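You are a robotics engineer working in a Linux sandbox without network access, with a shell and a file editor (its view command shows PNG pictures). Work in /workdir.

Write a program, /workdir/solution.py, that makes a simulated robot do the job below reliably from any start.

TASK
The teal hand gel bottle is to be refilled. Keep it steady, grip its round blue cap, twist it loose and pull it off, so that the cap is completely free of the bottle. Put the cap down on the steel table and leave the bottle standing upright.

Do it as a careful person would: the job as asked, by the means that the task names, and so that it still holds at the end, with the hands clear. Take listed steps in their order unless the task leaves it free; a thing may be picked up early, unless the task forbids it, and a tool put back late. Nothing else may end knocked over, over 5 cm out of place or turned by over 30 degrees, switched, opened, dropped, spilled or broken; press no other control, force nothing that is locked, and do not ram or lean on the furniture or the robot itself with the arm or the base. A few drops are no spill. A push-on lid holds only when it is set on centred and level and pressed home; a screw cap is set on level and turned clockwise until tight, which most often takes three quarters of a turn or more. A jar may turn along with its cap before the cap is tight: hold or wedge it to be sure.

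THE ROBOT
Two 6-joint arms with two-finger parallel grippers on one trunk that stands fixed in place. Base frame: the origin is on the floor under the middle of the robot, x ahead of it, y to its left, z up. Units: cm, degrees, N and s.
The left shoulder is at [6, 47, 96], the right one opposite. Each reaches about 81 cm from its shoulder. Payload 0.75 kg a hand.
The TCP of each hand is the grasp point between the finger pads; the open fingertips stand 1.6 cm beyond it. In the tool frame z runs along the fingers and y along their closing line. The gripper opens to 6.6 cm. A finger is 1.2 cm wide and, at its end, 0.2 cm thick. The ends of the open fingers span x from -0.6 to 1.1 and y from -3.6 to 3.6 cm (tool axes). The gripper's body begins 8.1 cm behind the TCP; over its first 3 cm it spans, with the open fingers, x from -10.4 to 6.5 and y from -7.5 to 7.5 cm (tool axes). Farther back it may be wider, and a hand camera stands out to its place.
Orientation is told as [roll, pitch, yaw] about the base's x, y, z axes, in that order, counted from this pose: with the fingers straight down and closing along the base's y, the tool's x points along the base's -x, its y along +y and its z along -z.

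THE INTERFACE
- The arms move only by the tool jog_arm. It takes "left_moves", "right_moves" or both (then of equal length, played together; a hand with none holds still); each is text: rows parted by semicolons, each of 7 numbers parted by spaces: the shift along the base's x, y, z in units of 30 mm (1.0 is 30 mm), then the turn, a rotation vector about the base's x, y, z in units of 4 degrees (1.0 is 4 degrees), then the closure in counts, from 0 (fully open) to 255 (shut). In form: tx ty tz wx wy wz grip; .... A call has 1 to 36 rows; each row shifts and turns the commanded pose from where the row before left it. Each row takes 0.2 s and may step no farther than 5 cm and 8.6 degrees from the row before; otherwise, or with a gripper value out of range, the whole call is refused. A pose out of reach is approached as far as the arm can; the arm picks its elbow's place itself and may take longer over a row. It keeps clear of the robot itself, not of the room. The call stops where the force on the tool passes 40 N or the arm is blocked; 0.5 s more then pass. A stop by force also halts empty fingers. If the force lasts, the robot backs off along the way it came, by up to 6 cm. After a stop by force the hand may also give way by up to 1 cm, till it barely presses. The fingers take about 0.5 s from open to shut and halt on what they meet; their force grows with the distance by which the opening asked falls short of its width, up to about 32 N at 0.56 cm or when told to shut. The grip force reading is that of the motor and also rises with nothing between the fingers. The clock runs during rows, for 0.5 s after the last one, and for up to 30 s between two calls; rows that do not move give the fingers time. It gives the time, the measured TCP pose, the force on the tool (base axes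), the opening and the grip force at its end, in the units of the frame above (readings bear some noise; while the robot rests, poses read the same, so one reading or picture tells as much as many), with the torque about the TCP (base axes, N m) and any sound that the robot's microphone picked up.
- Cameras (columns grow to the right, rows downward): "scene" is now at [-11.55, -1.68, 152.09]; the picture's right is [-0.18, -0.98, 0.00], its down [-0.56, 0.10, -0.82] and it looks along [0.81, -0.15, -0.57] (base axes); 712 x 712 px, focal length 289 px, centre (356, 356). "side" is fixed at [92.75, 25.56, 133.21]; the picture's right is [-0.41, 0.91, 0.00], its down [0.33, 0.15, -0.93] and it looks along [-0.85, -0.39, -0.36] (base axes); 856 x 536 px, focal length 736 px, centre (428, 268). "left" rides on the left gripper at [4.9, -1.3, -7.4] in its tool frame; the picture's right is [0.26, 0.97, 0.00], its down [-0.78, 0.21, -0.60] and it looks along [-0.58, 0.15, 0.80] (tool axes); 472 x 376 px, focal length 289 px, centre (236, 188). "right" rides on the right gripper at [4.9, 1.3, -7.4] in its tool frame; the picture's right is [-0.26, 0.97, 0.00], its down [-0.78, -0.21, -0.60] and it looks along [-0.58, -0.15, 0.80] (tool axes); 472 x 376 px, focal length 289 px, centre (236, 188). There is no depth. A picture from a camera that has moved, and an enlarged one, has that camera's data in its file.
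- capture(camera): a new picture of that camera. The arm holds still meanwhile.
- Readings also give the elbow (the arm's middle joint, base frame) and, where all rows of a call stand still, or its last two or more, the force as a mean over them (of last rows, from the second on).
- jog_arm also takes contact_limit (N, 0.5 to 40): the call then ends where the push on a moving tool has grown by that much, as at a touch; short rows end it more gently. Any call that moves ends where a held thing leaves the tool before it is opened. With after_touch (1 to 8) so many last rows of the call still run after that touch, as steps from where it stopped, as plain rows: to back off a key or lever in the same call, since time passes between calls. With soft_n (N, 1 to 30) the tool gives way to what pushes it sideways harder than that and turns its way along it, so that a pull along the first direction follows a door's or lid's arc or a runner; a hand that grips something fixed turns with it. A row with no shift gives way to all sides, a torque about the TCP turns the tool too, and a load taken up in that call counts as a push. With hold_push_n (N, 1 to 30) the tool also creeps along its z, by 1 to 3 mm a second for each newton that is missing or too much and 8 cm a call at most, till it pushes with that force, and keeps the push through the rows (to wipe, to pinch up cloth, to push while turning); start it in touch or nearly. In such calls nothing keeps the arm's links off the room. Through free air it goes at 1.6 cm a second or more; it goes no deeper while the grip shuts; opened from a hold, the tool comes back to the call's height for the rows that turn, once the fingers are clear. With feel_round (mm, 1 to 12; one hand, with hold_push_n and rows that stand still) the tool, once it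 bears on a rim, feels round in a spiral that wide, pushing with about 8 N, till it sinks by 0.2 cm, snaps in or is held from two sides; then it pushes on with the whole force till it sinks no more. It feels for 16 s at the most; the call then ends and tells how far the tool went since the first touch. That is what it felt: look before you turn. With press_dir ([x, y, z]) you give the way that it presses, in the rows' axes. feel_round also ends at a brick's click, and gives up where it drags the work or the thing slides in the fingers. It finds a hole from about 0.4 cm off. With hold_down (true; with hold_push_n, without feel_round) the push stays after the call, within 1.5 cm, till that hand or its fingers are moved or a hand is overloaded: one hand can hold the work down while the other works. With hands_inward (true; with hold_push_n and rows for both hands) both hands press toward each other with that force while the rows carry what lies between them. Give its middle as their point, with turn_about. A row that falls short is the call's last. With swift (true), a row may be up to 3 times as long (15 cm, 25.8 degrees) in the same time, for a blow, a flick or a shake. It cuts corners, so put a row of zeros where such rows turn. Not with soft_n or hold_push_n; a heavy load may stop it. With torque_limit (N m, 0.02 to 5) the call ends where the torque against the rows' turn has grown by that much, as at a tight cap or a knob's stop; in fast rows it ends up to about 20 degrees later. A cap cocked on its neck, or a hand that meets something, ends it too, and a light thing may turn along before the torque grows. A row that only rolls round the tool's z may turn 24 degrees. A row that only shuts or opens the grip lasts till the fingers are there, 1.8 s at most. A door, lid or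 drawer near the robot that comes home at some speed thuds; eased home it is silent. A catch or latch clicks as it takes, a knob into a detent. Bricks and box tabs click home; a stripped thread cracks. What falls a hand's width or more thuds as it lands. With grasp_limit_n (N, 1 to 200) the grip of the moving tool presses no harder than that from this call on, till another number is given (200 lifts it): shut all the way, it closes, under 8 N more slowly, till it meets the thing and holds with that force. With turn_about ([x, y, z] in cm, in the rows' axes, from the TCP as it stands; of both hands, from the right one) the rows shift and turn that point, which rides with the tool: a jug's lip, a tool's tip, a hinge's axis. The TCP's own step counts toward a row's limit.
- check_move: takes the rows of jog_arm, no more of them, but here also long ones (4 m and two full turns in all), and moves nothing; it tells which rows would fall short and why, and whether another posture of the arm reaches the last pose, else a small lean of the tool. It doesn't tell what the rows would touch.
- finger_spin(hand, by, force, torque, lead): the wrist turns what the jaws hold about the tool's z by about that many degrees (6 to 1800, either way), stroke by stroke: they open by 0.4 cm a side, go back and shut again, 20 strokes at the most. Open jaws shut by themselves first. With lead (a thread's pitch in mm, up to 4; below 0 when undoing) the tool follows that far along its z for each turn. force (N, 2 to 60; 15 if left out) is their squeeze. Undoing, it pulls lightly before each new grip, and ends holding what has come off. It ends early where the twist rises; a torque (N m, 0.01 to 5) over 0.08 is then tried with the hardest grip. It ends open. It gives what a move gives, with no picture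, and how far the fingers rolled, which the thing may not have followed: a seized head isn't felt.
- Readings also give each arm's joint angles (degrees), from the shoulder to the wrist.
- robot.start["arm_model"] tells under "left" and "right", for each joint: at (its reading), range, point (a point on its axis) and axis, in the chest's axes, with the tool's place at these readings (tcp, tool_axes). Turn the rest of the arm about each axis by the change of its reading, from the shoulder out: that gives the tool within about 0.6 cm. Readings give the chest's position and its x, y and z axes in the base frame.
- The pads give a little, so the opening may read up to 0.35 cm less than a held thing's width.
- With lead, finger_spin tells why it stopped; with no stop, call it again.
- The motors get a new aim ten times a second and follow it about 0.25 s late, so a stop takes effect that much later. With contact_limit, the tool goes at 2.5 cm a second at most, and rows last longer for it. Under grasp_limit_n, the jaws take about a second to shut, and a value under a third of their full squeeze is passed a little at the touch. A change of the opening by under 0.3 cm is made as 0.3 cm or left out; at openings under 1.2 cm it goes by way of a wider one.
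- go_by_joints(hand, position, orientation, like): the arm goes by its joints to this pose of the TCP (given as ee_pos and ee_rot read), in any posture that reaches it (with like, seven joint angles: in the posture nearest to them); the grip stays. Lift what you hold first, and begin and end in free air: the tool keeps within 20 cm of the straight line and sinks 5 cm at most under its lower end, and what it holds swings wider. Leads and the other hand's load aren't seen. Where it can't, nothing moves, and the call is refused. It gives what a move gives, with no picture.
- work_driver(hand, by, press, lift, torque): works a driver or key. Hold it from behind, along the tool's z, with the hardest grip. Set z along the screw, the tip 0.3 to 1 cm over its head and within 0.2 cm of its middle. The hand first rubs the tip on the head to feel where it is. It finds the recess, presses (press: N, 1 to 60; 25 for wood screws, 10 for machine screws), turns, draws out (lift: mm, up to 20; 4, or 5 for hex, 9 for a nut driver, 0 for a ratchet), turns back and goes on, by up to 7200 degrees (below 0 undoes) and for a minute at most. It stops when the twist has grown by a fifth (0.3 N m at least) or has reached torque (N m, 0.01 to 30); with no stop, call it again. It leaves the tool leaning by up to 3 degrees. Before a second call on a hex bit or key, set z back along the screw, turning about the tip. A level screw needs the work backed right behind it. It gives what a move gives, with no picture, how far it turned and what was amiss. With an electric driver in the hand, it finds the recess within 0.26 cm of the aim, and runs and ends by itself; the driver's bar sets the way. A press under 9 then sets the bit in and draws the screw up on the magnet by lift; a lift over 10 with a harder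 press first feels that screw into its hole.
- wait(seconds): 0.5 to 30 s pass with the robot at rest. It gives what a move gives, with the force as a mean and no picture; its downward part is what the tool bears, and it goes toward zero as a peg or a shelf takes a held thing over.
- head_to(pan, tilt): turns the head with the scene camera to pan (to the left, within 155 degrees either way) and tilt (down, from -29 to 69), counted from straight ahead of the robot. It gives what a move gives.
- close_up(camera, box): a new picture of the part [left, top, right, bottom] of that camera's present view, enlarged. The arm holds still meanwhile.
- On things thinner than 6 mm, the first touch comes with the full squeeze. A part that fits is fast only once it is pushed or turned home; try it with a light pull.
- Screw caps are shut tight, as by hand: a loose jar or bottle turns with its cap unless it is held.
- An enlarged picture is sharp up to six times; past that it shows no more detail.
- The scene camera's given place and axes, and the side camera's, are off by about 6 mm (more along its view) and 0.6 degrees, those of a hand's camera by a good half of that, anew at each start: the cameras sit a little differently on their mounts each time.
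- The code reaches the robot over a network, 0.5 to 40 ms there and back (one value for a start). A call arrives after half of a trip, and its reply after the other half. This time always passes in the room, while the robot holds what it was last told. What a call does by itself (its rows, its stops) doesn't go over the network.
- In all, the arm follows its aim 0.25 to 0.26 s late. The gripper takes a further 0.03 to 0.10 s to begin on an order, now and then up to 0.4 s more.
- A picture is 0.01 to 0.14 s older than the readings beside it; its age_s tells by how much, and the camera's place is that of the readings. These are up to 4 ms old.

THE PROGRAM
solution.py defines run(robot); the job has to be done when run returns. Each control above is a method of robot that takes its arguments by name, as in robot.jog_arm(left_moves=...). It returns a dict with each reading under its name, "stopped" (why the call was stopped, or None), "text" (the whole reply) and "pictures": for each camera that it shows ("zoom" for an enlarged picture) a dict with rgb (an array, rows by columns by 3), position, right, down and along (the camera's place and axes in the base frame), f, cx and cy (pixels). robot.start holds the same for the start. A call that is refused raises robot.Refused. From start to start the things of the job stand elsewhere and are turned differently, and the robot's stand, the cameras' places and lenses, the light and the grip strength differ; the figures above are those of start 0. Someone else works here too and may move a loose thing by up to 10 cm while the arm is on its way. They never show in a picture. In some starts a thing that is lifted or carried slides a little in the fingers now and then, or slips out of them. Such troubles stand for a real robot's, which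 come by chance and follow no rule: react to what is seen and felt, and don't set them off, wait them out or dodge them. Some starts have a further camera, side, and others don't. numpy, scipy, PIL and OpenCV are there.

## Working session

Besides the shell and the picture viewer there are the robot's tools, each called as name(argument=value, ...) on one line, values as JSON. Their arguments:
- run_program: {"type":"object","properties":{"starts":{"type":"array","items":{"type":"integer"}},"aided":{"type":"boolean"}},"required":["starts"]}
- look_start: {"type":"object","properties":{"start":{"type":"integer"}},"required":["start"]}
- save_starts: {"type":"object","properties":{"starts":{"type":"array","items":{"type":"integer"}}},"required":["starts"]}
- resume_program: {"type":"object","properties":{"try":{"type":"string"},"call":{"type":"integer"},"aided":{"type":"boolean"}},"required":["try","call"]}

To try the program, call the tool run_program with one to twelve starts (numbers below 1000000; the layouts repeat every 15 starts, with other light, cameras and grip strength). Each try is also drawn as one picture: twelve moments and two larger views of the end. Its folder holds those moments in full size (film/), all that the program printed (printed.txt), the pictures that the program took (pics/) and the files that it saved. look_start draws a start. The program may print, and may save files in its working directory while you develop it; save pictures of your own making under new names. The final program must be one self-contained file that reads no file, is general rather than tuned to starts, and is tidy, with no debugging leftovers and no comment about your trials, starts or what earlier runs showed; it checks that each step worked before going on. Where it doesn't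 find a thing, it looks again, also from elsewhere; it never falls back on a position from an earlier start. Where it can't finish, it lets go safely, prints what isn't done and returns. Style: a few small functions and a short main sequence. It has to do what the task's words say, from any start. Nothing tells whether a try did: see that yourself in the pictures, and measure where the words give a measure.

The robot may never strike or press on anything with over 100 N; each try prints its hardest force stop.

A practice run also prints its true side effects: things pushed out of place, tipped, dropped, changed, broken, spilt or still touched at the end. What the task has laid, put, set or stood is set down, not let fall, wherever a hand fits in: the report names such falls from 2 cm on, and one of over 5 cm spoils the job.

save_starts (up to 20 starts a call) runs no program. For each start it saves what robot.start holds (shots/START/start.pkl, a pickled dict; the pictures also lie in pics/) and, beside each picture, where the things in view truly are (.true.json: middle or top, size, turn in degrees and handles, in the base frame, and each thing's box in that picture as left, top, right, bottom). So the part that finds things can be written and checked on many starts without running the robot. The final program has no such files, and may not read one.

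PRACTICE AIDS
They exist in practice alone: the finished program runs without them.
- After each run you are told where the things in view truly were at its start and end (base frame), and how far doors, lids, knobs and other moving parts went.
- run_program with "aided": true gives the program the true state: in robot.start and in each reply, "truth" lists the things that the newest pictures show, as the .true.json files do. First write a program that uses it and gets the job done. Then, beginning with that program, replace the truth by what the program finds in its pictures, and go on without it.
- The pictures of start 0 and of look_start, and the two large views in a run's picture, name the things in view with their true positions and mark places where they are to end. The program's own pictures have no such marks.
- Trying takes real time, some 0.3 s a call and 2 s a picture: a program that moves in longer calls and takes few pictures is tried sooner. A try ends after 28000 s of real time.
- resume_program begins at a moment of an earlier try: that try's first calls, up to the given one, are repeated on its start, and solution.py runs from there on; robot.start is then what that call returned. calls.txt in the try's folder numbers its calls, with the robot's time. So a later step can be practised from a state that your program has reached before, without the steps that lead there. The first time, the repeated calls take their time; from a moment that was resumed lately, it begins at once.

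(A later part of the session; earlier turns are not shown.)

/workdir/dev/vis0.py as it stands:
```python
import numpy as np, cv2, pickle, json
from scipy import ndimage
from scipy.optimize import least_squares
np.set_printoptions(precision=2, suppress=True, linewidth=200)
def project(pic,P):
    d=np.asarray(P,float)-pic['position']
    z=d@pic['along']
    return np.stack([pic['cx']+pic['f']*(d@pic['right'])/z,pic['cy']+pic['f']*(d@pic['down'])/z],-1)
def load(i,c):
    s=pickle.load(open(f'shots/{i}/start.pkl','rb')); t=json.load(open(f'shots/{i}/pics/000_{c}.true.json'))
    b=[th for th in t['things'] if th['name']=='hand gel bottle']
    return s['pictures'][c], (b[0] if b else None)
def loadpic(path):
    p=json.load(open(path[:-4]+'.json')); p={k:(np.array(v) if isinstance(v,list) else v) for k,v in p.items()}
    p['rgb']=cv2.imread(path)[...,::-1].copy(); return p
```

run_program(starts=[0,2,4,5,7,9,10,12,13,25,27,28], aided=true)

```text
start 0: the program ran to its end; ended at 4 s after 7 calls; force stops 0; side effects: none; picture: runs/007_start0/film.png
truly, at the start (base frame, cm): hand gel bottle middle [50.4, -4.3, 95.8], turned -51.0 degrees; lid middle [50.4, -4.3, 101.1], turned -51.0 degrees; water bottle cap middle [43.8, 45.5, 90.7], turned -45.0 degrees
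truly, at the end (base frame, cm): hand gel bottle middle [50.4, -4.3, 95.8], turned -51.0 degrees; water bottle cap middle [43.8, 45.5, 90.7], turned -45.0 degrees
 t 3.0 left [27.42, 46.97, 116.02] [-0.7, 1.2, 0.0] F [5.9, -1.2, -2.8] T [0.08, -0.37, 0.06] w 6.6 g 0.0 q [-0.6, -23.3, 0.0, 93.7, 0.7, 110.9, -0.4] stop None
 t 3.0 right [27.36, -47.09, 116.23] [0.5, 0.7, 0.0] F [4.7, 1.0, -2.9] T [-0.04, -0.42, -0.08] w 6.6 g 0.0 q [-0.7, -23.6, 0.0, 93.5, 0.5, 110.9, -0.5] stop None

start 2: the program ran to its end; ended at 4 s after 7 calls; force stops 0; side effects: none; picture: runs/007_start2/film.png
truly, at the start (base frame, cm): hand gel bottle middle [41.2, 5.5, 95.8], turned 165.0 degrees; lid middle [41.2, 5.5, 101.1], turned 165.0 degrees; water bottle cap middle [47.4, 42.0, 90.7], turned -45.0 degrees; purple mug middle [62.4, -25.4, 94.6], turned -107.0 degrees
truly, at the end (base frame, cm): hand gel bottle middle [41.2, 5.5, 95.8], turned 165.0 degrees; water bottle cap middle [47.4, 42.0, 90.7], turned -45.0 degrees
 t 3.0 left [27.44, 46.89, 116.17] [-0.5, 0.4, 0.1] F [9.0, -0.8, 5.6] T [0.04, -0.38, 0.04] w 6.6 g 0.1 q [-0.2, -23.7, 0.0, 93.7, 0.6, 110.5, 0.0] stop None
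 t 3.0 right [27.41, -47.04, 116.42] [0.7, 0.2, 0.0] F [10.5, 0.3, 7.4] T [-0.07, -0.42, -0.04] w 6.6 g 0.0 q [-0.8, -23.7, 0.0, 93.1, 0.8, 110.8, -0.5] stop None

start 4: the program ran to its end; ended at 4 s after 7 calls; force stops 0; side effects: none; picture: runs/007_start4/film.png
truly, at the start (base frame, cm): hand gel bottle middle [32.3, 3.3, 95.8], turned 58.0 degrees; lid middle [32.3, 3.3, 101.1], turned 58.0 degrees; purple mug middle [54.8, -17.8, 94.6], turned -107.0 degrees; water bottle cap middle [43.8, 45.5, 90.7], turned -45.0 degrees
truly, at the end (base frame, cm): hand gel bottle middle [32.3, 3.3, 95.8], turned 58.0 degrees; water bottle cap middle [43.8, 45.5, 90.7], turned -45.0 degrees
 t 3.0 left [27.21, 47.1, 116.13] [-0.5, 0.4, 0.1] F [6.8, -0.4, 1.6] T [0.09, -0.4, 0.08] w 6.59 g 0.1 q [-0.7, -24.2, 0.0, 94.1, 0.5, 110.5, -0.5] stop None
 t 3.0 right [27.39, -47.19, 116.41] [0.6, 0.7, 0.0] F [10.4, 0.4, 5.9] T [-0.06, -0.33, -0.06] w 6.59 g 0.1 q [-1.1, -23.4, 0.0, 93.0, 0.6, 111.2, -0.9] stop None

start 5: the program ran to its end; ended at 4 s after 7 calls; force stops 0; side effects: none; picture: runs/007_start5/film.png
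truly, at the start (base frame, cm): hand gel bottle middle [52.0, 2.2, 95.8], turned -26.0 degrees; lid middle [52.0, 2.2, 101.1], turned -26.0 degrees; water bottle cap middle [54.4, 42.0, 90.7], turned -45.0 degrees
truly, at the end (base frame, cm): hand gel bottle middle [52.0, 2.2, 95.8], turned -26.0 degrees; water bottle cap middle [54.4, 42.0, 90.7], turned -45.0 degrees
 t 3.0 left [27.28, 47.05, 116.57] [-0.8, -0.1, 0.1] F [10.8, 0.1, 9.6] T [0.08, -0.36, 0.07] w 6.6 g 0.0 q [-0.9, -24.0, 0.0, 93.0, 0.8, 110.9, -0.5] stop None
 t 3.0 right [27.39, -47.05, 116.23] [0.6, 1.0, 0.1] F [4.0, -0.4, -2.6] T [-0.1, -0.42, -0.08] w 6.6 g 0.2 q [-0.6, -23.3, 0.0, 93.3, 0.6, 111.1, -0.6] stop None

start 7: the program ran to its end; ended at 4 s after 7 calls; force stops 0; side effects: none; picture: runs/007_start7/film.png
truly, at the start (base frame, cm): hand gel bottle middle [46.1, 11.5, 95.8], turned 48.0 degrees; lid middle [46.1, 11.5, 101.1], turned 47.0 degrees; water bottle cap middle [47.4, 42.0, 90.7], turned -45.0 degrees
truly, at the end (base frame, cm): hand gel bottle middle [46.1, 11.5, 95.8], turned 48.0 degrees; water bottle cap middle [47.4, 42.0, 90.7], turned -45.0 degrees; lid middle [46.1, 11.5, 101.1], turned 47.0 degrees
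 t 3.0 left [27.36, 47.12, 116.21] [-0.3, 0.5, -0.1] F [11.6, -0.9, 8.3] T [0.11, -0.4, 0.05] w 6.6 g 0.0 q [-0.7, -23.7, 0.0, 93.7, 0.4, 110.6, -0.6] stop None
 t 3.0 right [27.47, -47.02, 115.96] [-0.1, 0.5, -0.2] F [11.5, -1.3, 9.6] T [0.09, -0.39, 0.07] w 6.6 g 0.0 q [0.0, -23.7, 0.0, 94.1, -0.1, 110.2, 0.2] stop None

start 9: the program ran to its end; ended at 4 s after 7 calls; force stops 0; side effects: none; picture: runs/007_start9/film.png
truly, at the start (base frame, cm): hand gel bottle middle [47.0, 4.4, 95.8], turned -143.0 degrees; lid middle [47.0, 4.4, 101.1], turned -143.0 degrees
truly, at the end (base frame, cm): hand gel bottle middle [47.0, 4.4, 95.8], turned -143.0 degrees; water bottle cap middle [43.8, 45.5, 90.7], turned -45.0 degrees
 t 3.0 left [27.22, 46.82, 116.37] [-0.6, 0.4, 0.0] F [8.4, -1.1, 3.1] T [0.07, -0.35, 0.11] w 6.61 g 0.0 q [-0.1, -24.0, 0.0, 93.4, 0.6, 110.9, 0.0] stop None
 t 3.0 right [27.18, -46.99, 116.2] [0.7, 0.8, 0.1] F [3.9, 0.1, -4.9] T [-0.07, -0.37, -0.06] w 6.61 g 0.1 q [-0.6, -23.9, 0.0, 93.8, 0.7, 111.0, -0.5] stop None

start 10: the program ran to its end; ended at 4 s after 7 calls; force stops 0; side effects: none; picture: runs/007_start10/film.png
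truly, at the start (base frame, cm): hand gel bottle middle [48.3, -17.9, 95.8], turned 123.0 degrees; lid middle [48.3, -17.9, 101.1], turned 123.0 degrees; purple mug middle [31.2, -62.9, 94.6], turned -152.0 degrees
truly, at the end (base frame, cm): hand gel bottle middle [48.3, -17.9, 95.8], turned 123.0 degrees; purple mug middle [31.2, -62.9, 94.6], turned -152.0 degrees; lid middle [48.3, -17.9, 101.1], turned 123.0 degrees
 t 3.0 left [27.59, 47.04, 115.99] [0.1, 0.2, 0.1] F [11.9, 0.7, 9.1] T [0.01, -0.36, 0.01] w 6.61 g 0.0 q [0.0, -23.7, 0.0, 94.1, -0.1, 109.9, 0.0] stop None
 t 3.0 right [27.29, -46.87, 115.92] [0.3, 0.7, -0.1] F [4.3, 2.2, -3.3] T [-0.08, -0.41, -0.07] w 6.61 g 0.1 q [0.0, -24.0, 0.0, 94.4, 0.3, 110.3, 0.2] stop None

start 12: the program ran to its end; ended at 4 s after 7 calls; force stops 0; side effects: none; picture: runs/007_start12/film.png
truly, at the start (base frame, cm): hand gel bottle middle [55.2, -12.6, 95.8], turned -55.0 degrees; lid middle [55.2, -12.6, 101.1], turned -55.0 degrees
truly, at the end (base frame, cm): hand gel bottle middle [55.2, -12.6, 95.8], turned -55.0 degrees; water bottle cap middle [47.4, 42.0, 90.7], turned -45.0 degrees
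 t 3.0 left [27.36, 46.95, 116.12] [-0.9, 0.6, 0.0] F [6.5, -0.7, 2.9] T [0.09, -0.32, 0.08] w 6.6 g 0.0 q [-0.7, -23.7, 0.0, 93.8, 1.0, 110.6, -0.4] stop None
 t 3.0 right [27.37, -47.07, 116.01] [0.6, 0.8, 0.0] F [3.5, 0.6, -4.3] T [-0.04, -0.31, -0.02] w 6.6 g 0.0 q [-0.7, -23.6, 0.0, 93.9, 0.6, 110.6, -0.5] stop None

start 13: the program ran to its end; ended at 4 s after 7 calls; force stops 0; side effects: none; picture: runs/007_start13/film.png
truly, at the start (base frame, cm): hand gel bottle middle [48.4, -16.9, 95.8], turned -135.0 degrees; water bottle cap middle [43.8, 45.6, 90.7], turned -45.0 degrees; lid middle [48.4, -16.9, 101.1], turned -135.0 degrees; purple mug middle [65.1, -35.4, 94.6], turned -107.0 degrees; water bottle middle [72.4, 58.9, 100.6], turned -53.0 degrees
truly, at the end (base frame, cm): hand gel bottle middle [48.4, -16.9, 95.8], turned -135.0 degrees; water bottle cap middle [43.8, 45.6, 90.7], turned -45.0 degrees; lid middle [48.4, -16.9, 101.1], turned -135.0 degrees
 t 2.9 left [27.32, 46.96, 115.98] [0.1, -0.1, 0.1] F [11.4, 0.2, 10.5] T [-0.08, -0.39, 0.0] w 6.59 g 0.1 q [0.2, -24.3, 0.0, 94.5, -0.1, 109.8, 0.2] stop None
 t 2.9 right [27.22, -47.04, 116.2] [0.0, 0.0, 0.1] F [9.3, 0.6, 6.7] T [-0.06, -0.45, -0.08] w 6.59 g 0.0 q [-0.2, -24.3, 0.0, 94.1, 0.0, 110.3, -0.3] stop None

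start 25: the program ran to its end; ended at 4 s after 7 calls; force stops 0; side effects: none; picture: runs/007_start25/film.png
truly, at the start (base frame, cm): hand gel bottle middle [48.3, -17.9, 95.8], turned 123.0 degrees; lid middle [48.3, -17.9, 101.1], turned 123.0 degrees; purple mug middle [31.1, -62.9, 94.6], turned -152.0 degrees
truly, at the end (base frame, cm): hand gel bottle middle [48.3, -17.9, 95.8], turned 123.0 degrees; purple mug middle [31.1, -62.9, 94.6], turned -152.0 degrees; lid middle [48.3, -17.9, 101.1], turned 123.0 degrees
 t 3.0 left [27.51, 46.94, 115.99] [0.1, 0.0, 0.1] F [11.7, 0.4, 8.1] T [0.03, -0.36, 0.03] w 6.59 g 0.0 q [0.3, -23.9, 0.0, 94.1, -0.1, 109.8, 0.3] stop None
 t 3.0 right [27.44, -46.99, 115.99] [0.2, 0.4, -0.1] F [9.1, 1.6, 5.2] T [-0.08, -0.39, -0.02] w 6.59 g 0.1 q [-0.1, -23.8, 0.0, 94.1, 0.2, 110.1, 0.0] stop None

start 27: the program ran to its end; ended at 4 s after 7 calls; force stops 0; side effects: none; picture: runs/007_start27/film.png
truly, at the start (base frame, cm): hand gel bottle middle [55.2, -12.6, 95.8], turned -55.0 degrees; lid middle [55.2, -12.6, 101.1], turned -55.0 degrees
truly, at the end (base frame, cm): hand gel bottle middle [55.2, -12.6, 95.8], turned -55.0 degrees; water bottle cap middle [47.4, 42.0, 90.7], turned -45.0 degrees
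 t 3.0 left [26.9, 46.96, 116.37] [-1.0, 0.8, 0.0] F [4.4, 0.9, -2.4] T [0.1, -0.34, 0.05] w 6.59 g 0.0 q [-0.8, -24.3, 0.0, 93.7, 1.1, 111.4, -0.4] stop None
 t 3.0 right [27.35, -46.94, 115.95] [0.3, 0.2, -0.1] F [11.2, 0.7, 7.2] T [-0.1, -0.31, -0.03] w 6.59 g 0.0 q [-0.2, -24.1, 0.0, 94.4, 0.3, 110.0, 0.1] stop None

start 28: the program ran to its end; ended at 4 s after 7 calls; force stops 0; side effects: none; picture: runs/007_start28/film.png
truly, at the start (base frame, cm): hand gel bottle middle [48.4, -16.9, 95.8], turned -135.0 degrees; water bottle cap middle [43.8, 45.5, 90.7], turned -45.0 degrees; lid middle [48.4, -16.9, 101.1], turned -135.0 degrees; water bottle middle [72.4, 58.8, 100.6], turned -53.0 degrees; purple mug middle [65.1, -35.4, 94.6], turned -107.0 degrees
truly, at the end (base frame, cm): hand gel bottle middle [48.4, -16.9, 95.8], turned -135.0 degrees; water bottle cap middle [43.8, 45.5, 90.7], turned -45.0 degrees; lid middle [48.4, -16.9, 101.1], turned -135.0 degrees
 t 3.0 left [27.46, 46.92, 116.15] [0.1, 0.1, 0.2] F [9.9, 1.2, 8.5] T [0.09, -0.37, -0.03] w 6.59 g 0.1 q [0.2, -23.9, 0.0, 93.8, -0.1, 110.2, 0.4] stop None
 t 3.0 right [27.39, -46.83, 115.99] [0.4, 1.0, 0.0] F [2.5, 1.0, -5.5] T [-0.04, -0.38, -0.08] w 6.59 g 0.0 q [0.1, -23.5, 0.0, 93.9, 0.4, 110.6, 0.1] stop None
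```

```bash
cd /workdir; ls runs/007_start0/pics | tr '\n' ' '; cat > dev/map0.py <<'E'
import sys,glob; sys.path.insert(0,'/workdir/dev')
from vis1 import *
S=[0,2,4,5,7,9,10,12,13,25,27,28]
def topdown(pic,step=.4):
    X,Y=np.meshgrid(np.arange(85,5,-step),np.arange(50,-50,-step),indexing='ij')
    uv=project(pic,np.stack([X,Y,np.full_like(X,90)],-1)).astype(np.float32)-.5
    return cv2.remap(pic['rgb'],uv,None,cv2.INTER_LINEAR)
out=[]
for i in S:
    pic=loadpic(sorted(glob.glob(f'runs/007_start{i}/pics/*_scene.png'))[-1]); out.append(cv2.resize(topdown(pic),None,fx=1.4,fy=1.4))
cv2.imwrite('/tmp/a.png',np.vstack([np.hstack(out[k:k+4]) for k in(0,4,8)])[...,::-1])
E
python3 dev/map0.py
```

```text
000_left.json 000_left.png 000_right.json 000_right.png 000_scene.json 000_scene.png 000_side.json 000_side.png 003_scene.json 003_scene.png 004_left.json 004_left.png 005_right.json 005_right.png 006_scene.json 006_scene.png 007_zoom.json 007_zoom.png 
```

View /tmp/a.png

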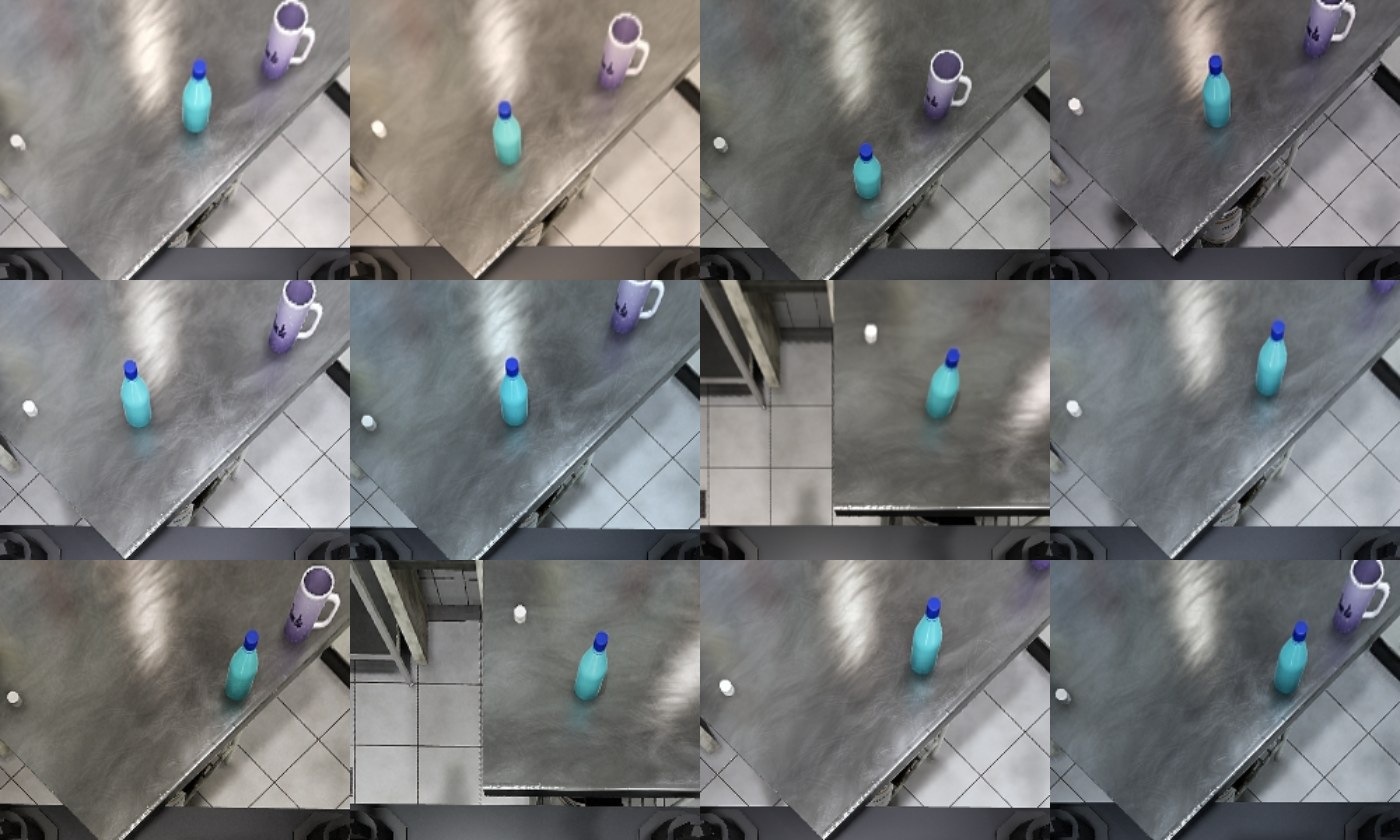

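```bash
cd /workdir; cat > dev/p1_head.py <<'E'
"""Unscrew the blue cap of the teal gel bottle and put it down on the table.

The bottle is wider than the jaws, so one level hand pinches its conical shoulder while the
other hand twists the cap from above. A bottle beyond the reach of an upright hand is first
carried closer. Units: cm and degrees. Each hand measures the bottle with its own camera, so
the errors of its readings cancel.
"""
from collections import namedtuple

import cv2
import numpy as np
from scipy import ndimage
from scipy.optimize import least_squares
from scipy.spatial.transform import Rotation

UP = np.array([0.0, 0.0, 1.0])
SHOULDER = {"left": np.array([6.0, 47.0]), "right": np.array([6.0, -47.0])}
OPEN, SHUT = 0, 255

# Outlines as (radius, height) rings, counted from the middle of the cap's top.
BODY = np.array([(3.3, -11.9), (3.55, -11.5), (3.55, -6.0), (3.42, -5.4), (1.4, -1.95)])
CAP = np.array([(1.5, -1.5), (1.5, -0.1), (1.4, 0.0)])
BOTTLE_HEIGHT = 11.9
# Outline of an open fingertip as its hand's camera sees it, in the tool frame.
FINGER_EDGE = np.array([(1.3, 4.76, -1.02), (0.92, 3.26, 1.48), (-0.2, 3.34, 1.6), (-0.65, 3.34, -0.9)])

Pose = namedtuple("Pose", "top axis")  # middle of the cap's top, and the upward axis there


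class Retry(Exception):
    """A step did not work as planned."""


E
cat > dev/p2_vision.py <<'E'
# ---------------------------------------------------------------- seeing

def unit(v):
    return v / np.linalg.norm(v, axis=-1, keepdims=True)


def swing(a, b):
    """The shortest rotation from direction a to direction b."""
    return Rotation.align_vectors([b], [a])[0]


def project(pic, points):
    d = points - pic["position"]
    flat = np.stack([d @ pic["right"], d @ pic["down"]], -1) / np.maximum(d @ pic["along"], 0.5)[..., None]
    return flat * pic["f"] + (pic["cx"], pic["cy"])


def ray(pic, pixel):
    """The line of sight through a pixel, scaled to a depth of 1."""
    u, v = (np.asarray(pixel) - (pic["cx"], pic["cy"])) / pic["f"]
    return pic["along"] + u * pic["right"] + v * pic["down"]


def sample(image, pixels):
    return cv2.remap(image.astype(np.float32), pixels.astype(np.float32), None, cv2.INTER_LINEAR,
                     borderMode=cv2.BORDER_REPLICATE)


def blur(image, sigma=1.0):
    return cv2.GaussianBlur(image.astype(np.float32), (0, 0), sigma)


def colour_masks(pic):
    """Masks of the teal of the bottle and the blue of the cap."""
    r, g, b = blur(pic["rgb"], 0.8).transpose(2, 0, 1)
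    blue = (b - np.maximum(r, g) > 0.22 * b + 6) & (g - r < 0.4 * (b - r)) & (r - g < 0.12 * (b - g))
    teal = (np.minimum(g, b) - r > 0.27 * np.maximum(g, b) + 5) & ~blue
    blue = cv2.morphologyEx(blue.astype(np.uint8), cv2.MORPH_CLOSE, np.ones((7, 7)))
    return ndimage.binary_opening(teal), ndimage.binary_opening(blue)


def blobs(mask, least):
    """The connected parts of a mask, largest first."""
    labels = ndimage.label(mask)[0]
    sizes = np.bincount(labels.ravel())
    return [labels == k for k in np.argsort(-sizes) if k and sizes[k] >= least]


def cap_from_blob(pic, blob):
    """The middle of a cap, judged by the place and width of its blob."""
    pixel, size, _ = cv2.minAreaRect(np.argwhere(blob)[:, ::-1].astype(np.float32))
    sight = ray(pic, pixel)
    return pic["position"] + sight * 2 * CAP[0, 0] * pic["f"] / (max(size) + 1)


def silhouette(pic, profile, pose):
    """Points on the outline of a round part (in the part's frame), their pixels and outward normals."""
    angle = np.linspace(0, 2 * np.pi, 60, endpoint=False)
    rings = np.concatenate([np.c_[r * np.cos(angle), r * np.sin(angle), z + 0 * angle] for r, z in profile])
    pixels = project(pic, pose.top + swing(UP, pose.axis).apply(rings))
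    hull = cv2.convexHull(pixels.astype(np.float32), returnPoints=False)[:, 0]
    hull = np.r_[hull, hull[0]]
    run = np.r_[0, np.linalg.norm(np.diff(rings[hull], axis=0), axis=1).cumsum()]
    points = np.stack([np.interp(np.arange(0, run[-1], 0.15), run, c) for c in rings[hull].T], 1)
    pixels = project(pic, pose.top + swing(UP, pose.axis).apply(points))
    tangent = unit(np.roll(pixels, -1, 0) - np.roll(pixels, 1, 0))
    return points, pixels, np.c_[tangent[:, 1], -tangent[:, 0]]


def find_edges(image, mask, pixels, normals, reach):
    """Along each normal, the sharpest step out of the mask, and whether there is a clear one."""
    line = pixels[:, None] + np.arange(-reach - 6, reach + 6.1, 0.5)[:, None] * normals[:, None]
    colour, inside = sample(image, line), sample(mask, line)
    step = np.linalg.norm(colour[:, 14:-10] - colour[:, 10:-14], axis=2)
    step *= np.maximum(inside[:, :-24], inside[:, 6:-18]) * (1 - inside[:, 20:-4])
    rows, best = np.arange(len(line)), step.argmax(1)
    edges = line[rows, best + 12]
    in_view = ((edges > 3) & (edges < np.array(mask.shape[::-1]) - 4)).all(1)
    return edges, in_view & (step[rows, best] > 15)


def fit_outline(pic, pose, parts, lean=4.0):
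    """Refine a pose by the edges of parts (profile, mask); also gives the share of each outline that fits."""
    image, start = blur(pic["rgb"]), pose
    scale = pic["f"] / np.linalg.norm(pose.top - pic["position"])

    def moved(x):
        return Pose(x[:3], unit(start.axis + np.radians([x[3], x[4], 0])))

    def misses(x):
        pose = moved(x)
        seen = project(pic, pose.top + swing(UP, pose.axis).apply(points))
        return ((seen - edges) * normals).sum(1)

    x = np.r_[pose.top, 0, 0]
    for reach in np.maximum(3, np.array([1.0, 0.7, 0.5, 0.3, 0.2, 0.1, 0.1]) * scale).astype(int):
        found = []
        for k, (profile, mask) in enumerate(parts):
            points, pixels, normals = silhouette(pic, profile, moved(x))
            edges, clear = find_edges(image, mask, pixels, normals, reach)
            found.append((points, normals, edges, clear, np.full(len(points), k)))
        points, normals, edges, clear, part = map(np.concatenate, zip(*found))
        if clear.sum() < 20:
            return pose, np.zeros(len(parts))
        x = least_squares(lambda x: np.r_[misses(x)[clear], x[3:] / lean], x,
                          loss="cauchy", f_scale=reach / 4, max_nfev=10).x
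    good = clear & (abs(misses(x)) < 1.5 + 0.03 * scale)
    return moved(x), np.bincount(part, good) / np.bincount(part)


def find_bottle(pic, axis=UP, lean=4.0):
    """The pose of the capped bottle in a picture, or None."""
    teal, blue = colour_masks(pic)
    for blob in blobs(blue, 25)[:5]:
        if (ndimage.binary_dilation(blob, iterations=3 + int(blob.sum() ** 0.5 / 5)) & teal).any():
            guess = Pose(cap_from_blob(pic, blob) + 0.7 * axis, axis)
            pose, share = fit_outline(pic, guess, [(BODY, teal), (CAP, blue)], lean)
            if share[0] > 0.15 and share[1] > 0.3:
                return pose
    return None


def camera_offset(pic, position, axes):
    """How far a hand's camera sits from its given place (tool frame), by its view of the open fingers."""
    t = np.linspace(0.08, 0.92, 10)[:, None]
    points, ahead = [], []
    for side in (-1, 1):
        corners = FINGER_EDGE * (1, side, 1)
        for a, b in zip(corners, corners[1:]):
            points.append(a + t * (b - a))
            ahead.append(points[-1] + 0.01 * side * (b - a))
    points, ahead = (position + np.concatenate(p) @ axes.T for p in (points, ahead))
    normals = unit(project(pic, ahead) - project(pic, points))[:, ::-1] * (-1, 1)
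    light = blur(np.log(pic["rgb"].max(2) + 20.0))
    best = np.zeros(3)
    for step, gap in ((0.1, 3.0), (0.02, 1.0)):
        offsets = best + step * (np.indices((25, 25, 25)).reshape(3, -1).T - 12)
        pixels = project(pic, points - (offsets @ axes.T)[:, None])
        contrast = sample(light, pixels + gap * normals) - sample(light, pixels - gap * normals)
        score = np.tanh(2 * contrast).mean(1)
        best = offsets[score.argmax()]
    return best, score.max()


def free_table(pic, bottle):
    """Grid points (x, y) around the robot, and how far from each the bare table goes on."""
    cell = 0.5
    grid = np.stack(np.meshgrid(np.arange(10, 85, cell), np.arange(-60, 60, cell), indexing="ij"), -1)
    height = np.full(grid.shape[:2], bottle.top[2] - BOTTLE_HEIGHT)
    pixels = project(pic, np.dstack([grid, height]))
    light = (60 * np.log(blur(pic["rgb"], 0.8) + 15) - 150).clip(0, 255).astype(np.uint8)
    edges = cv2.dilate(cv2.Canny(light, 14, 28, L2gradient=True), np.ones((2, 2)))
    edges[[0, -1]] = edges[:, [0, -1]] = 255
    hidden = np.zeros_like(edges)
    for profile in (BODY, CAP):
        cv2.fillConvexPoly(hidden, silhouette(pic, profile + (1.2, 0), bottle)[1].astype(np.int32), 255)
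    edges, hidden = sample(edges, pixels) > 60, sample(hidden, pixels) > 0
    edges[[0, -1]] = edges[:, [0, -1]] = True
    labels = ndimage.label(ndimage.distance_transform_edt(~edges & ~hidden, cell) > 2.5)[0]
    around = labels[np.linalg.norm(grid - bottle.top[:2], axis=2) < 12]
    table = (labels > 0) & (labels == np.bincount(around, around > 0).argmax())
    table = ndimage.distance_transform_edt(~table, cell) < 3
    return grid, ndimage.distance_transform_edt(table | hidden, cell)


E
cat dev/p1_head.py dev/p2_vision.py > dev/sv.py; cat > dev/t1.py <<'E'
import sys,glob,time,json,pickle; sys.path.insert(0,'/workdir/dev')
from sv import *
from vis0 import loadpic
np.set_printoptions(precision=2,suppress=True,linewidth=200)
S=[0,2,4,5,7,9,10,12,13,25,27,28]; out=[]
for i in S:
    pic=loadpic(f'runs/007_start{i}/pics/006_scene.png'); z=loadpic(f'runs/007_start{i}/pics/007_zoom.png')
    tr=[t['centre'] for t in json.load(open(f'shots/{i}/pics/000_scene.true.json'))['things']][0]
    t=time.time(); a=find_bottle(pic,lean=.01); b=find_bottle(z,lean=.01); t=time.time()-t
    print(i,None if a is None else a.top-[tr[0],tr[1],101.9],None if b is None else b.top-[tr[0],tr[1],101.9],round(t,2))
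    grid,room=free_table(pic,b)
    td=sample(pic['rgb'],project(pic,np.dstack([grid,np.full(grid.shape[:2],90)])))
    td[room>0,1]+=35; td[room>6,0]+=45
    out.append(cv2.resize(td[::-1,::-1].clip(0,255).astype(np.uint8),None,fx=1.45,fy=1.45))
cv2.imwrite('/tmp/a.png',np.vstack([np.hstack(out[k:k+4]) for k in(0,4,8)])[...,::-1])
for f in ['003_start3/pics/002_zoom','003_start3/pics/007_zoom','003_start3/pics/009_right','003_start3/pics/013_right','003_start3/pics/029_left','003_start3/pics/033_left','003_start3/pics/037_left','004_start3/pics/030_left']:
    b=find_bottle(loadpic('runs/'+f+'.png')); print(f,None if b is None else (b.top,np.degrees(b.axis[:2])))
E
python3 dev/t1.py
```

```text
0 [ 0.   -1.06  0.58] [-1.11 -1.04  1.29] 0.14
2 [ 0.83 -0.45 -0.29] [ 0.16 -0.63  0.1 ] 0.15
4 [-0.65 -1.02  0.29] [-1.18 -1.07  0.62] 0.13
5 [ 0.79  0.28 -0.4 ] [-0.91  0.14  0.78] 0.12
7 [ 0.44 -0.83 -0.07] [-0.56 -1.12  0.7 ] 0.12
9 [-0.25 -1.19  0.25] [-1.82 -1.31  1.34] 0.13
10 [ 1.34 -0.03 -0.42] [-0.39  0.32  0.9 ] 0.12
12 [ 0.73  0.55 -0.18] [-0.52  0.59  0.59] 0.13
13 [-6.51  1.25  5.19] [-0.93 -0.38  0.85] 0.13
25 [ 0.94  0.3  -0.65] [-0.76  0.58  0.43] 0.13
27 [ 0.26 -0.61  0.56] [-1.09 -0.47  1.44] 0.13
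28 [ 2.42 -0.39 -0.08] [-0.11  0.16  1.64] 0.14
003_start3/pics/002_zoom (array([ 40.85,   9.26, 102.27]), array([ 1.75, -0.97]))
003_start3/pics/007_zoom (array([ 39.04,   8.7 , 103.62]), array([ 1.65, -1.28]))
003_start3/pics/009_right (array([ 38.91,   8.66, 103.21]), array([ 1.16, -2.79]))
003_start3/pics/013_right (array([ 39.03,   8.47, 103.16]), array([ 0.82, -2.77]))
003_start3/pics/029_left (array([ 40.58,   8.33, 102.36]), array([-1.66, -0.59]))
003_start3/pics/033_left (array([ 40.51,   8.41, 102.32]), array([-0.67,  0.09]))
003_start3/pics/037_left (array([ 40.43,   8.39, 102.41]), array([-0.7 ,  0.07]))
004_start3/pics/030_left (array([ 39.62,   8.42, 102.5 ]), array([ 0.06, -0.12]))
```

View /tmp/a.png

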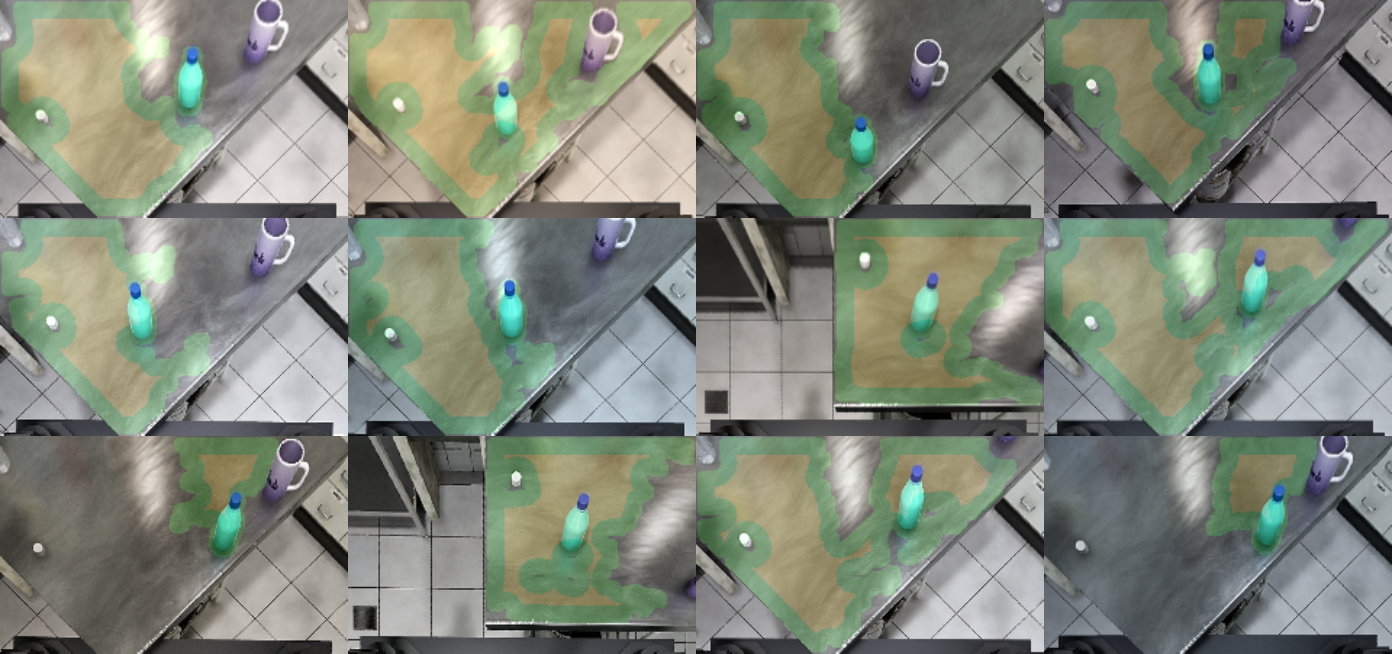

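```bash
cd /workdir; cat > dev/t2.py <<'E'
import sys,glob,time,json,pickle; sys.path.insert(0,'/workdir/dev')
from sv import *
from vis0 import loadpic
S=[0,4,5,9,13,28]; out=[]
for i in S:
    pic=loadpic(f'runs/007_start{i}/pics/006_scene.png')
    g=np.log(pic['rgb'].astype(np.float32).mean(2)+15)
    m=cv2.medianBlur(g,5)
    a=ndimage.gaussian_gradient_magnitude(m,.8)
    # sharpness: fine-scale gradient beyond the coarse-scale one
    gx=ndimage.gaussian_filter(m,.8,(0,1))-ndimage.gaussian_filter(m,4,(0,1)); gy=ndimage.gaussian_filter(m,.8,(1,0))-ndimage.gaussian_filter(m,4,(1,0))
    a=np.hypot(gx,gy)
    grid=np.stack(np.meshgrid(np.arange(10,75,.25),np.arange(-55,60,.25),indexing='ij'),-1)
    td=sample(a,project(pic,np.dstack([grid,np.full(grid.shape[:2],90)])))[::-1,::-1]
    im=np.zeros(td.shape+(3,),np.uint8); im[td>.015]=(0,0,160); im[td>.025]=(0,200,0); im[td>.04]=(255,255,0); im[td>.07]=(255,0,0)
    out.append(im)
cv2.imwrite('/tmp/a.png',np.vstack([np.hstack(out[k:k+3]) for k in(0,3)])[...,::-1])
E
python3 dev/t2.py
cat > dev/t3.py <<'E'
import sys,glob,time,json,pickle; sys.path.insert(0,'/workdir/dev')
import sv
from sv import *
from vis0 import loadpic
np.set_printoptions(precision=3,suppress=True,linewidth=200)
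fs=['003_start3/pics/002_zoom','003_start3/pics/007_zoom','003_start3/pics/009_right','003_start3/pics/033_left','003_start3/pics/037_left','004_start3/pics/030_left']
pics=[loadpic('runs/'+f+'.png') for f in fs]+[pickle.load(open(f'shots/{i}/start.pkl','rb'))['pictures']['side'] for i in (1,5,9,10,11,14)]
vert=[0]+list(range(6,12))
poses=[find_bottle(p) for p in pics]
def prof(p): return np.array([(p[0],p[9]),(3.55,p[9]+.4),(3.55,p[1]),(p[2],p[3]),(1.4,p[4])]),np.array([(p[5],p[6]),(p[5],-p[7]),(p[5]-p[8],0)])
def dist(h,pts): return np.array([-cv2.pointPolygonTest(h,(float(u),float(v)),True) for u,v in pts])
def hull(pic,P,q):
    a=np.linspace(0,2*np.pi,120); R=np.concatenate([np.c_[r*np.cos(a),r*np.sin(a),z+0*a] for r,z in P])
    return cv2.convexHull(project(pic,q[:3]+swing(UP,unit(np.r_[np.radians(q[3:]),1])).apply(R)).astype(np.float32))
x=np.r_[3.3,-6,3.42,-5.4,-1.95,1.5,-1.5,.1,.1,-11.9,np.concatenate([np.r_[p.top,np.degrees(p.axis[:2])] for p in poses])]
for it in range(3):
    obs=[]
    for k,pic in enumerate(pics):
        q=x[10+5*k:15+5*k]; po=Pose(q[:3],unit(np.r_[np.radians(q[3:]),1])); o=[]
        for P,m in zip(prof(x),colour_masks(pic)):
            pts,px,n=silhouette(pic,P,po); e,c=find_edges(blur(pic['rgb']),m,px,n,4); o.append(e[c])
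        obs.append(o)
    def res(x):
        o=[dist(hull(pic,P,x[10+5*k:15+5*k]),e) for k,pic in enumerate(pics) for P,e in zip(prof(x),obs[k])]
        return np.concatenate(o+[x[13+5*k:15+5*k]*2 for k in vert]+[(x[[7,8]]-.1)*20])
    f=least_squares(res,x,loss='cauchy',f_scale=.7,jac=lambda p:np.stack([(res(p+e*.01)-res(p-e*.01))/.02 for e in np.eye(len(p))],1),max_nfev=6); x=f.x
    print(x[:10],np.median(abs(f.fun)))
print(x[10:].reshape(-1,5))
E
python3 dev/t3.py
```

```text
[  3.297  -5.952   3.373  -5.173  -1.766   1.485  -1.491   0.026   0.019 -11.872] 0.4351322970124906
[  3.375  -5.889   3.396  -5.231  -1.807   1.497  -1.504   0.116   0.035 -11.895] 0.43316701676188685
[  3.501  -5.877   3.387  -5.222  -1.811   1.497  -1.505   0.122   0.034 -11.785] 0.44936725273417233
[[ 39.976   9.636 101.693   1.014  -0.669]
 [ 38.917   8.494 103.479   0.61   -3.144]
 [ 38.867   8.598 103.064   0.838  -3.365]
 [ 40.508   8.411 102.3    -0.666   0.096]
 [ 40.44    8.4   102.333  -0.633   0.125]
 [ 39.627   8.419 102.444   0.114  -0.154]
 [ 48.608  -0.728 102.305   0.653  -0.268]
 [ 51.268   2.548 102.263   2.759  -3.257]
 [ 47.196   4.587 102.689   1.212  -0.791]
 [ 48.356 -17.507 102.328   0.458  -0.524]
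 [ 51.202   1.518 102.465   0.914  -1.594]
 [ 52.826   1.326 102.518   1.63   -1.624]]
```

View /tmp/a.png

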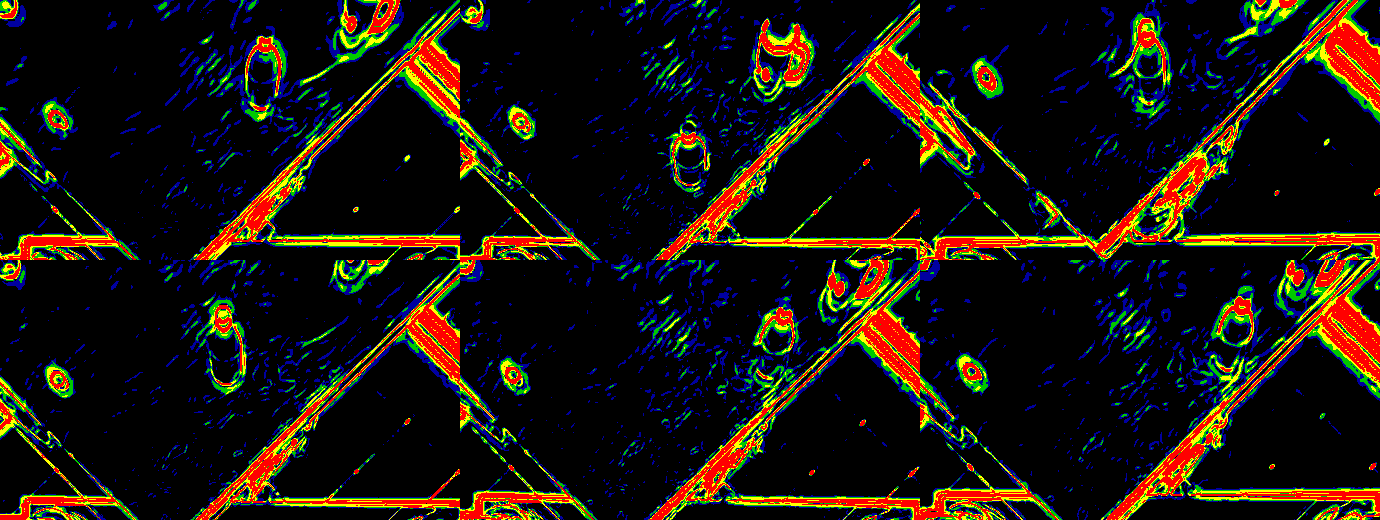

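```bash
cd /workdir; python3 - <<'E'
import re
h=open('dev/p1_head.py').read()
h=h.replace("[(3.3, -11.9), (3.55, -11.5), (3.55, -6.0), (3.42, -5.4), (1.4, -1.95)]","[(3.4, -11.9), (3.55, -11.4), (3.55, -5.9), (3.39, -5.22), (1.4, -1.81)]").replace("[(1.5, -1.5), (1.5, -0.1), (1.4, 0.0)]","[(1.5, -1.5), (1.5, -0.12), (1.46, 0.0)]")
open('dev/p1_head.py','w').write(h)
v=open('dev/p2_vision.py').read()
v=v[:v.index('def free_table')]+'''def sharp_edges(pic, ignore):
    """A mask of outlines in the picture; it leaves out the scratches and soft glare of steel."""
    light = np.log(pic["rgb"].mean(2, dtype=np.float32) + 15)
    edges = np.zeros(light.shape, bool)
    for image, weak, strong in ((cv2.medianBlur(light, 5), 0.02, 0.06), (light, 0.06, 0.09)):
        sharp = np.hypot(*np.gradient(blur(image, 0.6) - blur(image, 4))) * ~ignore
        edges |= ndimage.binary_propagation(sharp > strong, np.ones((3, 3)), sharp > weak)
    edges[[0, -1]] = edges[:, [0, -1]] = True
    return edges


def free_table(pic, bottle):
    """For each point of GRID, how far the bare top that the bottle stands on goes on around it."""
    hidden = np.zeros(pic["rgb"].shape[:2], np.uint8)
    for profile in (BODY, CAP):
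        cv2.fillConvexPoly(hidden, silhouette(pic, profile + (1.5, 0), bottle)[1].astype(np.int32), 1)
    hidden = cv2.dilate(hidden, np.ones((9, 9))) > 0
    pixels = project(pic, np.insert(GRID, 2, bottle.top[2] - BOTTLE_HEIGHT, axis=2))
    edges, hidden = sample(sharp_edges(pic, hidden), pixels) > 0.3, sample(hidden, pixels) > 0
    edges[[0, -1]] = edges[:, [0, -1]] = True
    labels = ndimage.label(ndimage.distance_transform_edt(~edges & ~hidden, CELL) > 2.5)[0]
    around = labels[np.linalg.norm(GRID - bottle.top[:2], axis=2) < 14]
    table = (labels > 0) & (labels == np.bincount(around, around > 0).argmax())
    table = ndimage.distance_transform_edt(~table, CELL) <= 2.5
    footprint = np.linalg.norm(GRID - bottle.top[:2], axis=2) < BODY[:, 0].max()
    table = ndimage.distance_transform_edt(~(table | footprint), CELL) <= 8
    table = (ndimage.distance_transform_edt(table, CELL) > 8) & ~edges
    return ndimage.distance_transform_edt(table, CELL)


'''
open('dev/p2_vision.py','w').write(v)
h=h.replace('\nPose = namedtuple','''
CELL = 0.5
GRID = np.stack(np.meshgrid(np.arange(0, 90, CELL), np.arange(-70, 70, CELL), indexing="ij"), -1)

Pose = namedtuple''')
open('dev/p1_head.py','w').write(h)
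E
cat dev/p1_head.py dev/p2_vision.py > dev/sv.py; sed -i 's/grid,room=free_table(pic,b)/grid=GRID; room=free_table(pic,b)/; s/fx=1.45,fy=1.45/fx=1.2,fy=1.2/' dev/t1.py; python3 dev/t1.py
```

```text
0 [ 0.5  -1.1   0.15] [-0.31 -1.11  0.54] 0.18
2 [ 1.33 -0.39 -0.8 ] [ 0.72 -0.58 -0.44] 0.13
4 [-0.31 -0.99 -0.15] [-0.53 -1.04 -0.09] 0.15
5 [ 1.38  0.3  -0.9 ] [-0.16  0.2   0.13] 0.14
7 [ 0.93 -0.74 -0.52] [ 0.06 -1.01  0.07] 0.14
9 [ 0.25 -1.16 -0.2 ] [-1.62 -1.29  1.11] 0.15
10 [ 1.87 -0.18 -0.88] [-0.86  0.44  1.01] 0.13
12 [ 1.34  0.45 -0.66] [ 0.42  0.42 -0.19] 0.14
13 [-5.96  1.11  4.69] [-0.1  -0.63  0.09] 0.14
25 [ 1.36  0.18 -1.05] [ 0.39  0.26 -0.42] 0.14
27 [ 0.87 -0.73  0.06] [-0.2  -0.64  0.7 ] 0.13
28 [ 2.8  -0.49 -0.43] [ 1.26 -0.2   0.63] 0.14
003_start3/pics/002_zoom (array([ 41.2 ,   9.1 , 102.07]), array([ 5.93, -2.89]))
003_start3/pics/007_zoom (array([ 38.92,   8.5 , 103.48]), array([ 0.58, -3.11]))
003_start3/pics/009_right (array([ 38.87,   8.6 , 103.07]), array([ 0.84, -3.37]))
003_start3/pics/013_right (array([ 39.  ,   8.42, 103.01]), array([ 0.57, -3.16]))
003_start3/pics/029_left (array([ 40.57,   8.33, 102.38]), array([-1.51, -0.33]))
003_start3/pics/033_left (array([ 40.51,   8.42, 102.29]), array([-0.65,  0.16]))
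003_start3/pics/037_left (array([ 40.43,   8.39, 102.37]), array([-0.64,  0.11]))
004_start3/pics/030_left (array([ 39.63,   8.41, 102.44]), array([ 0.2 , -0.19]))
```

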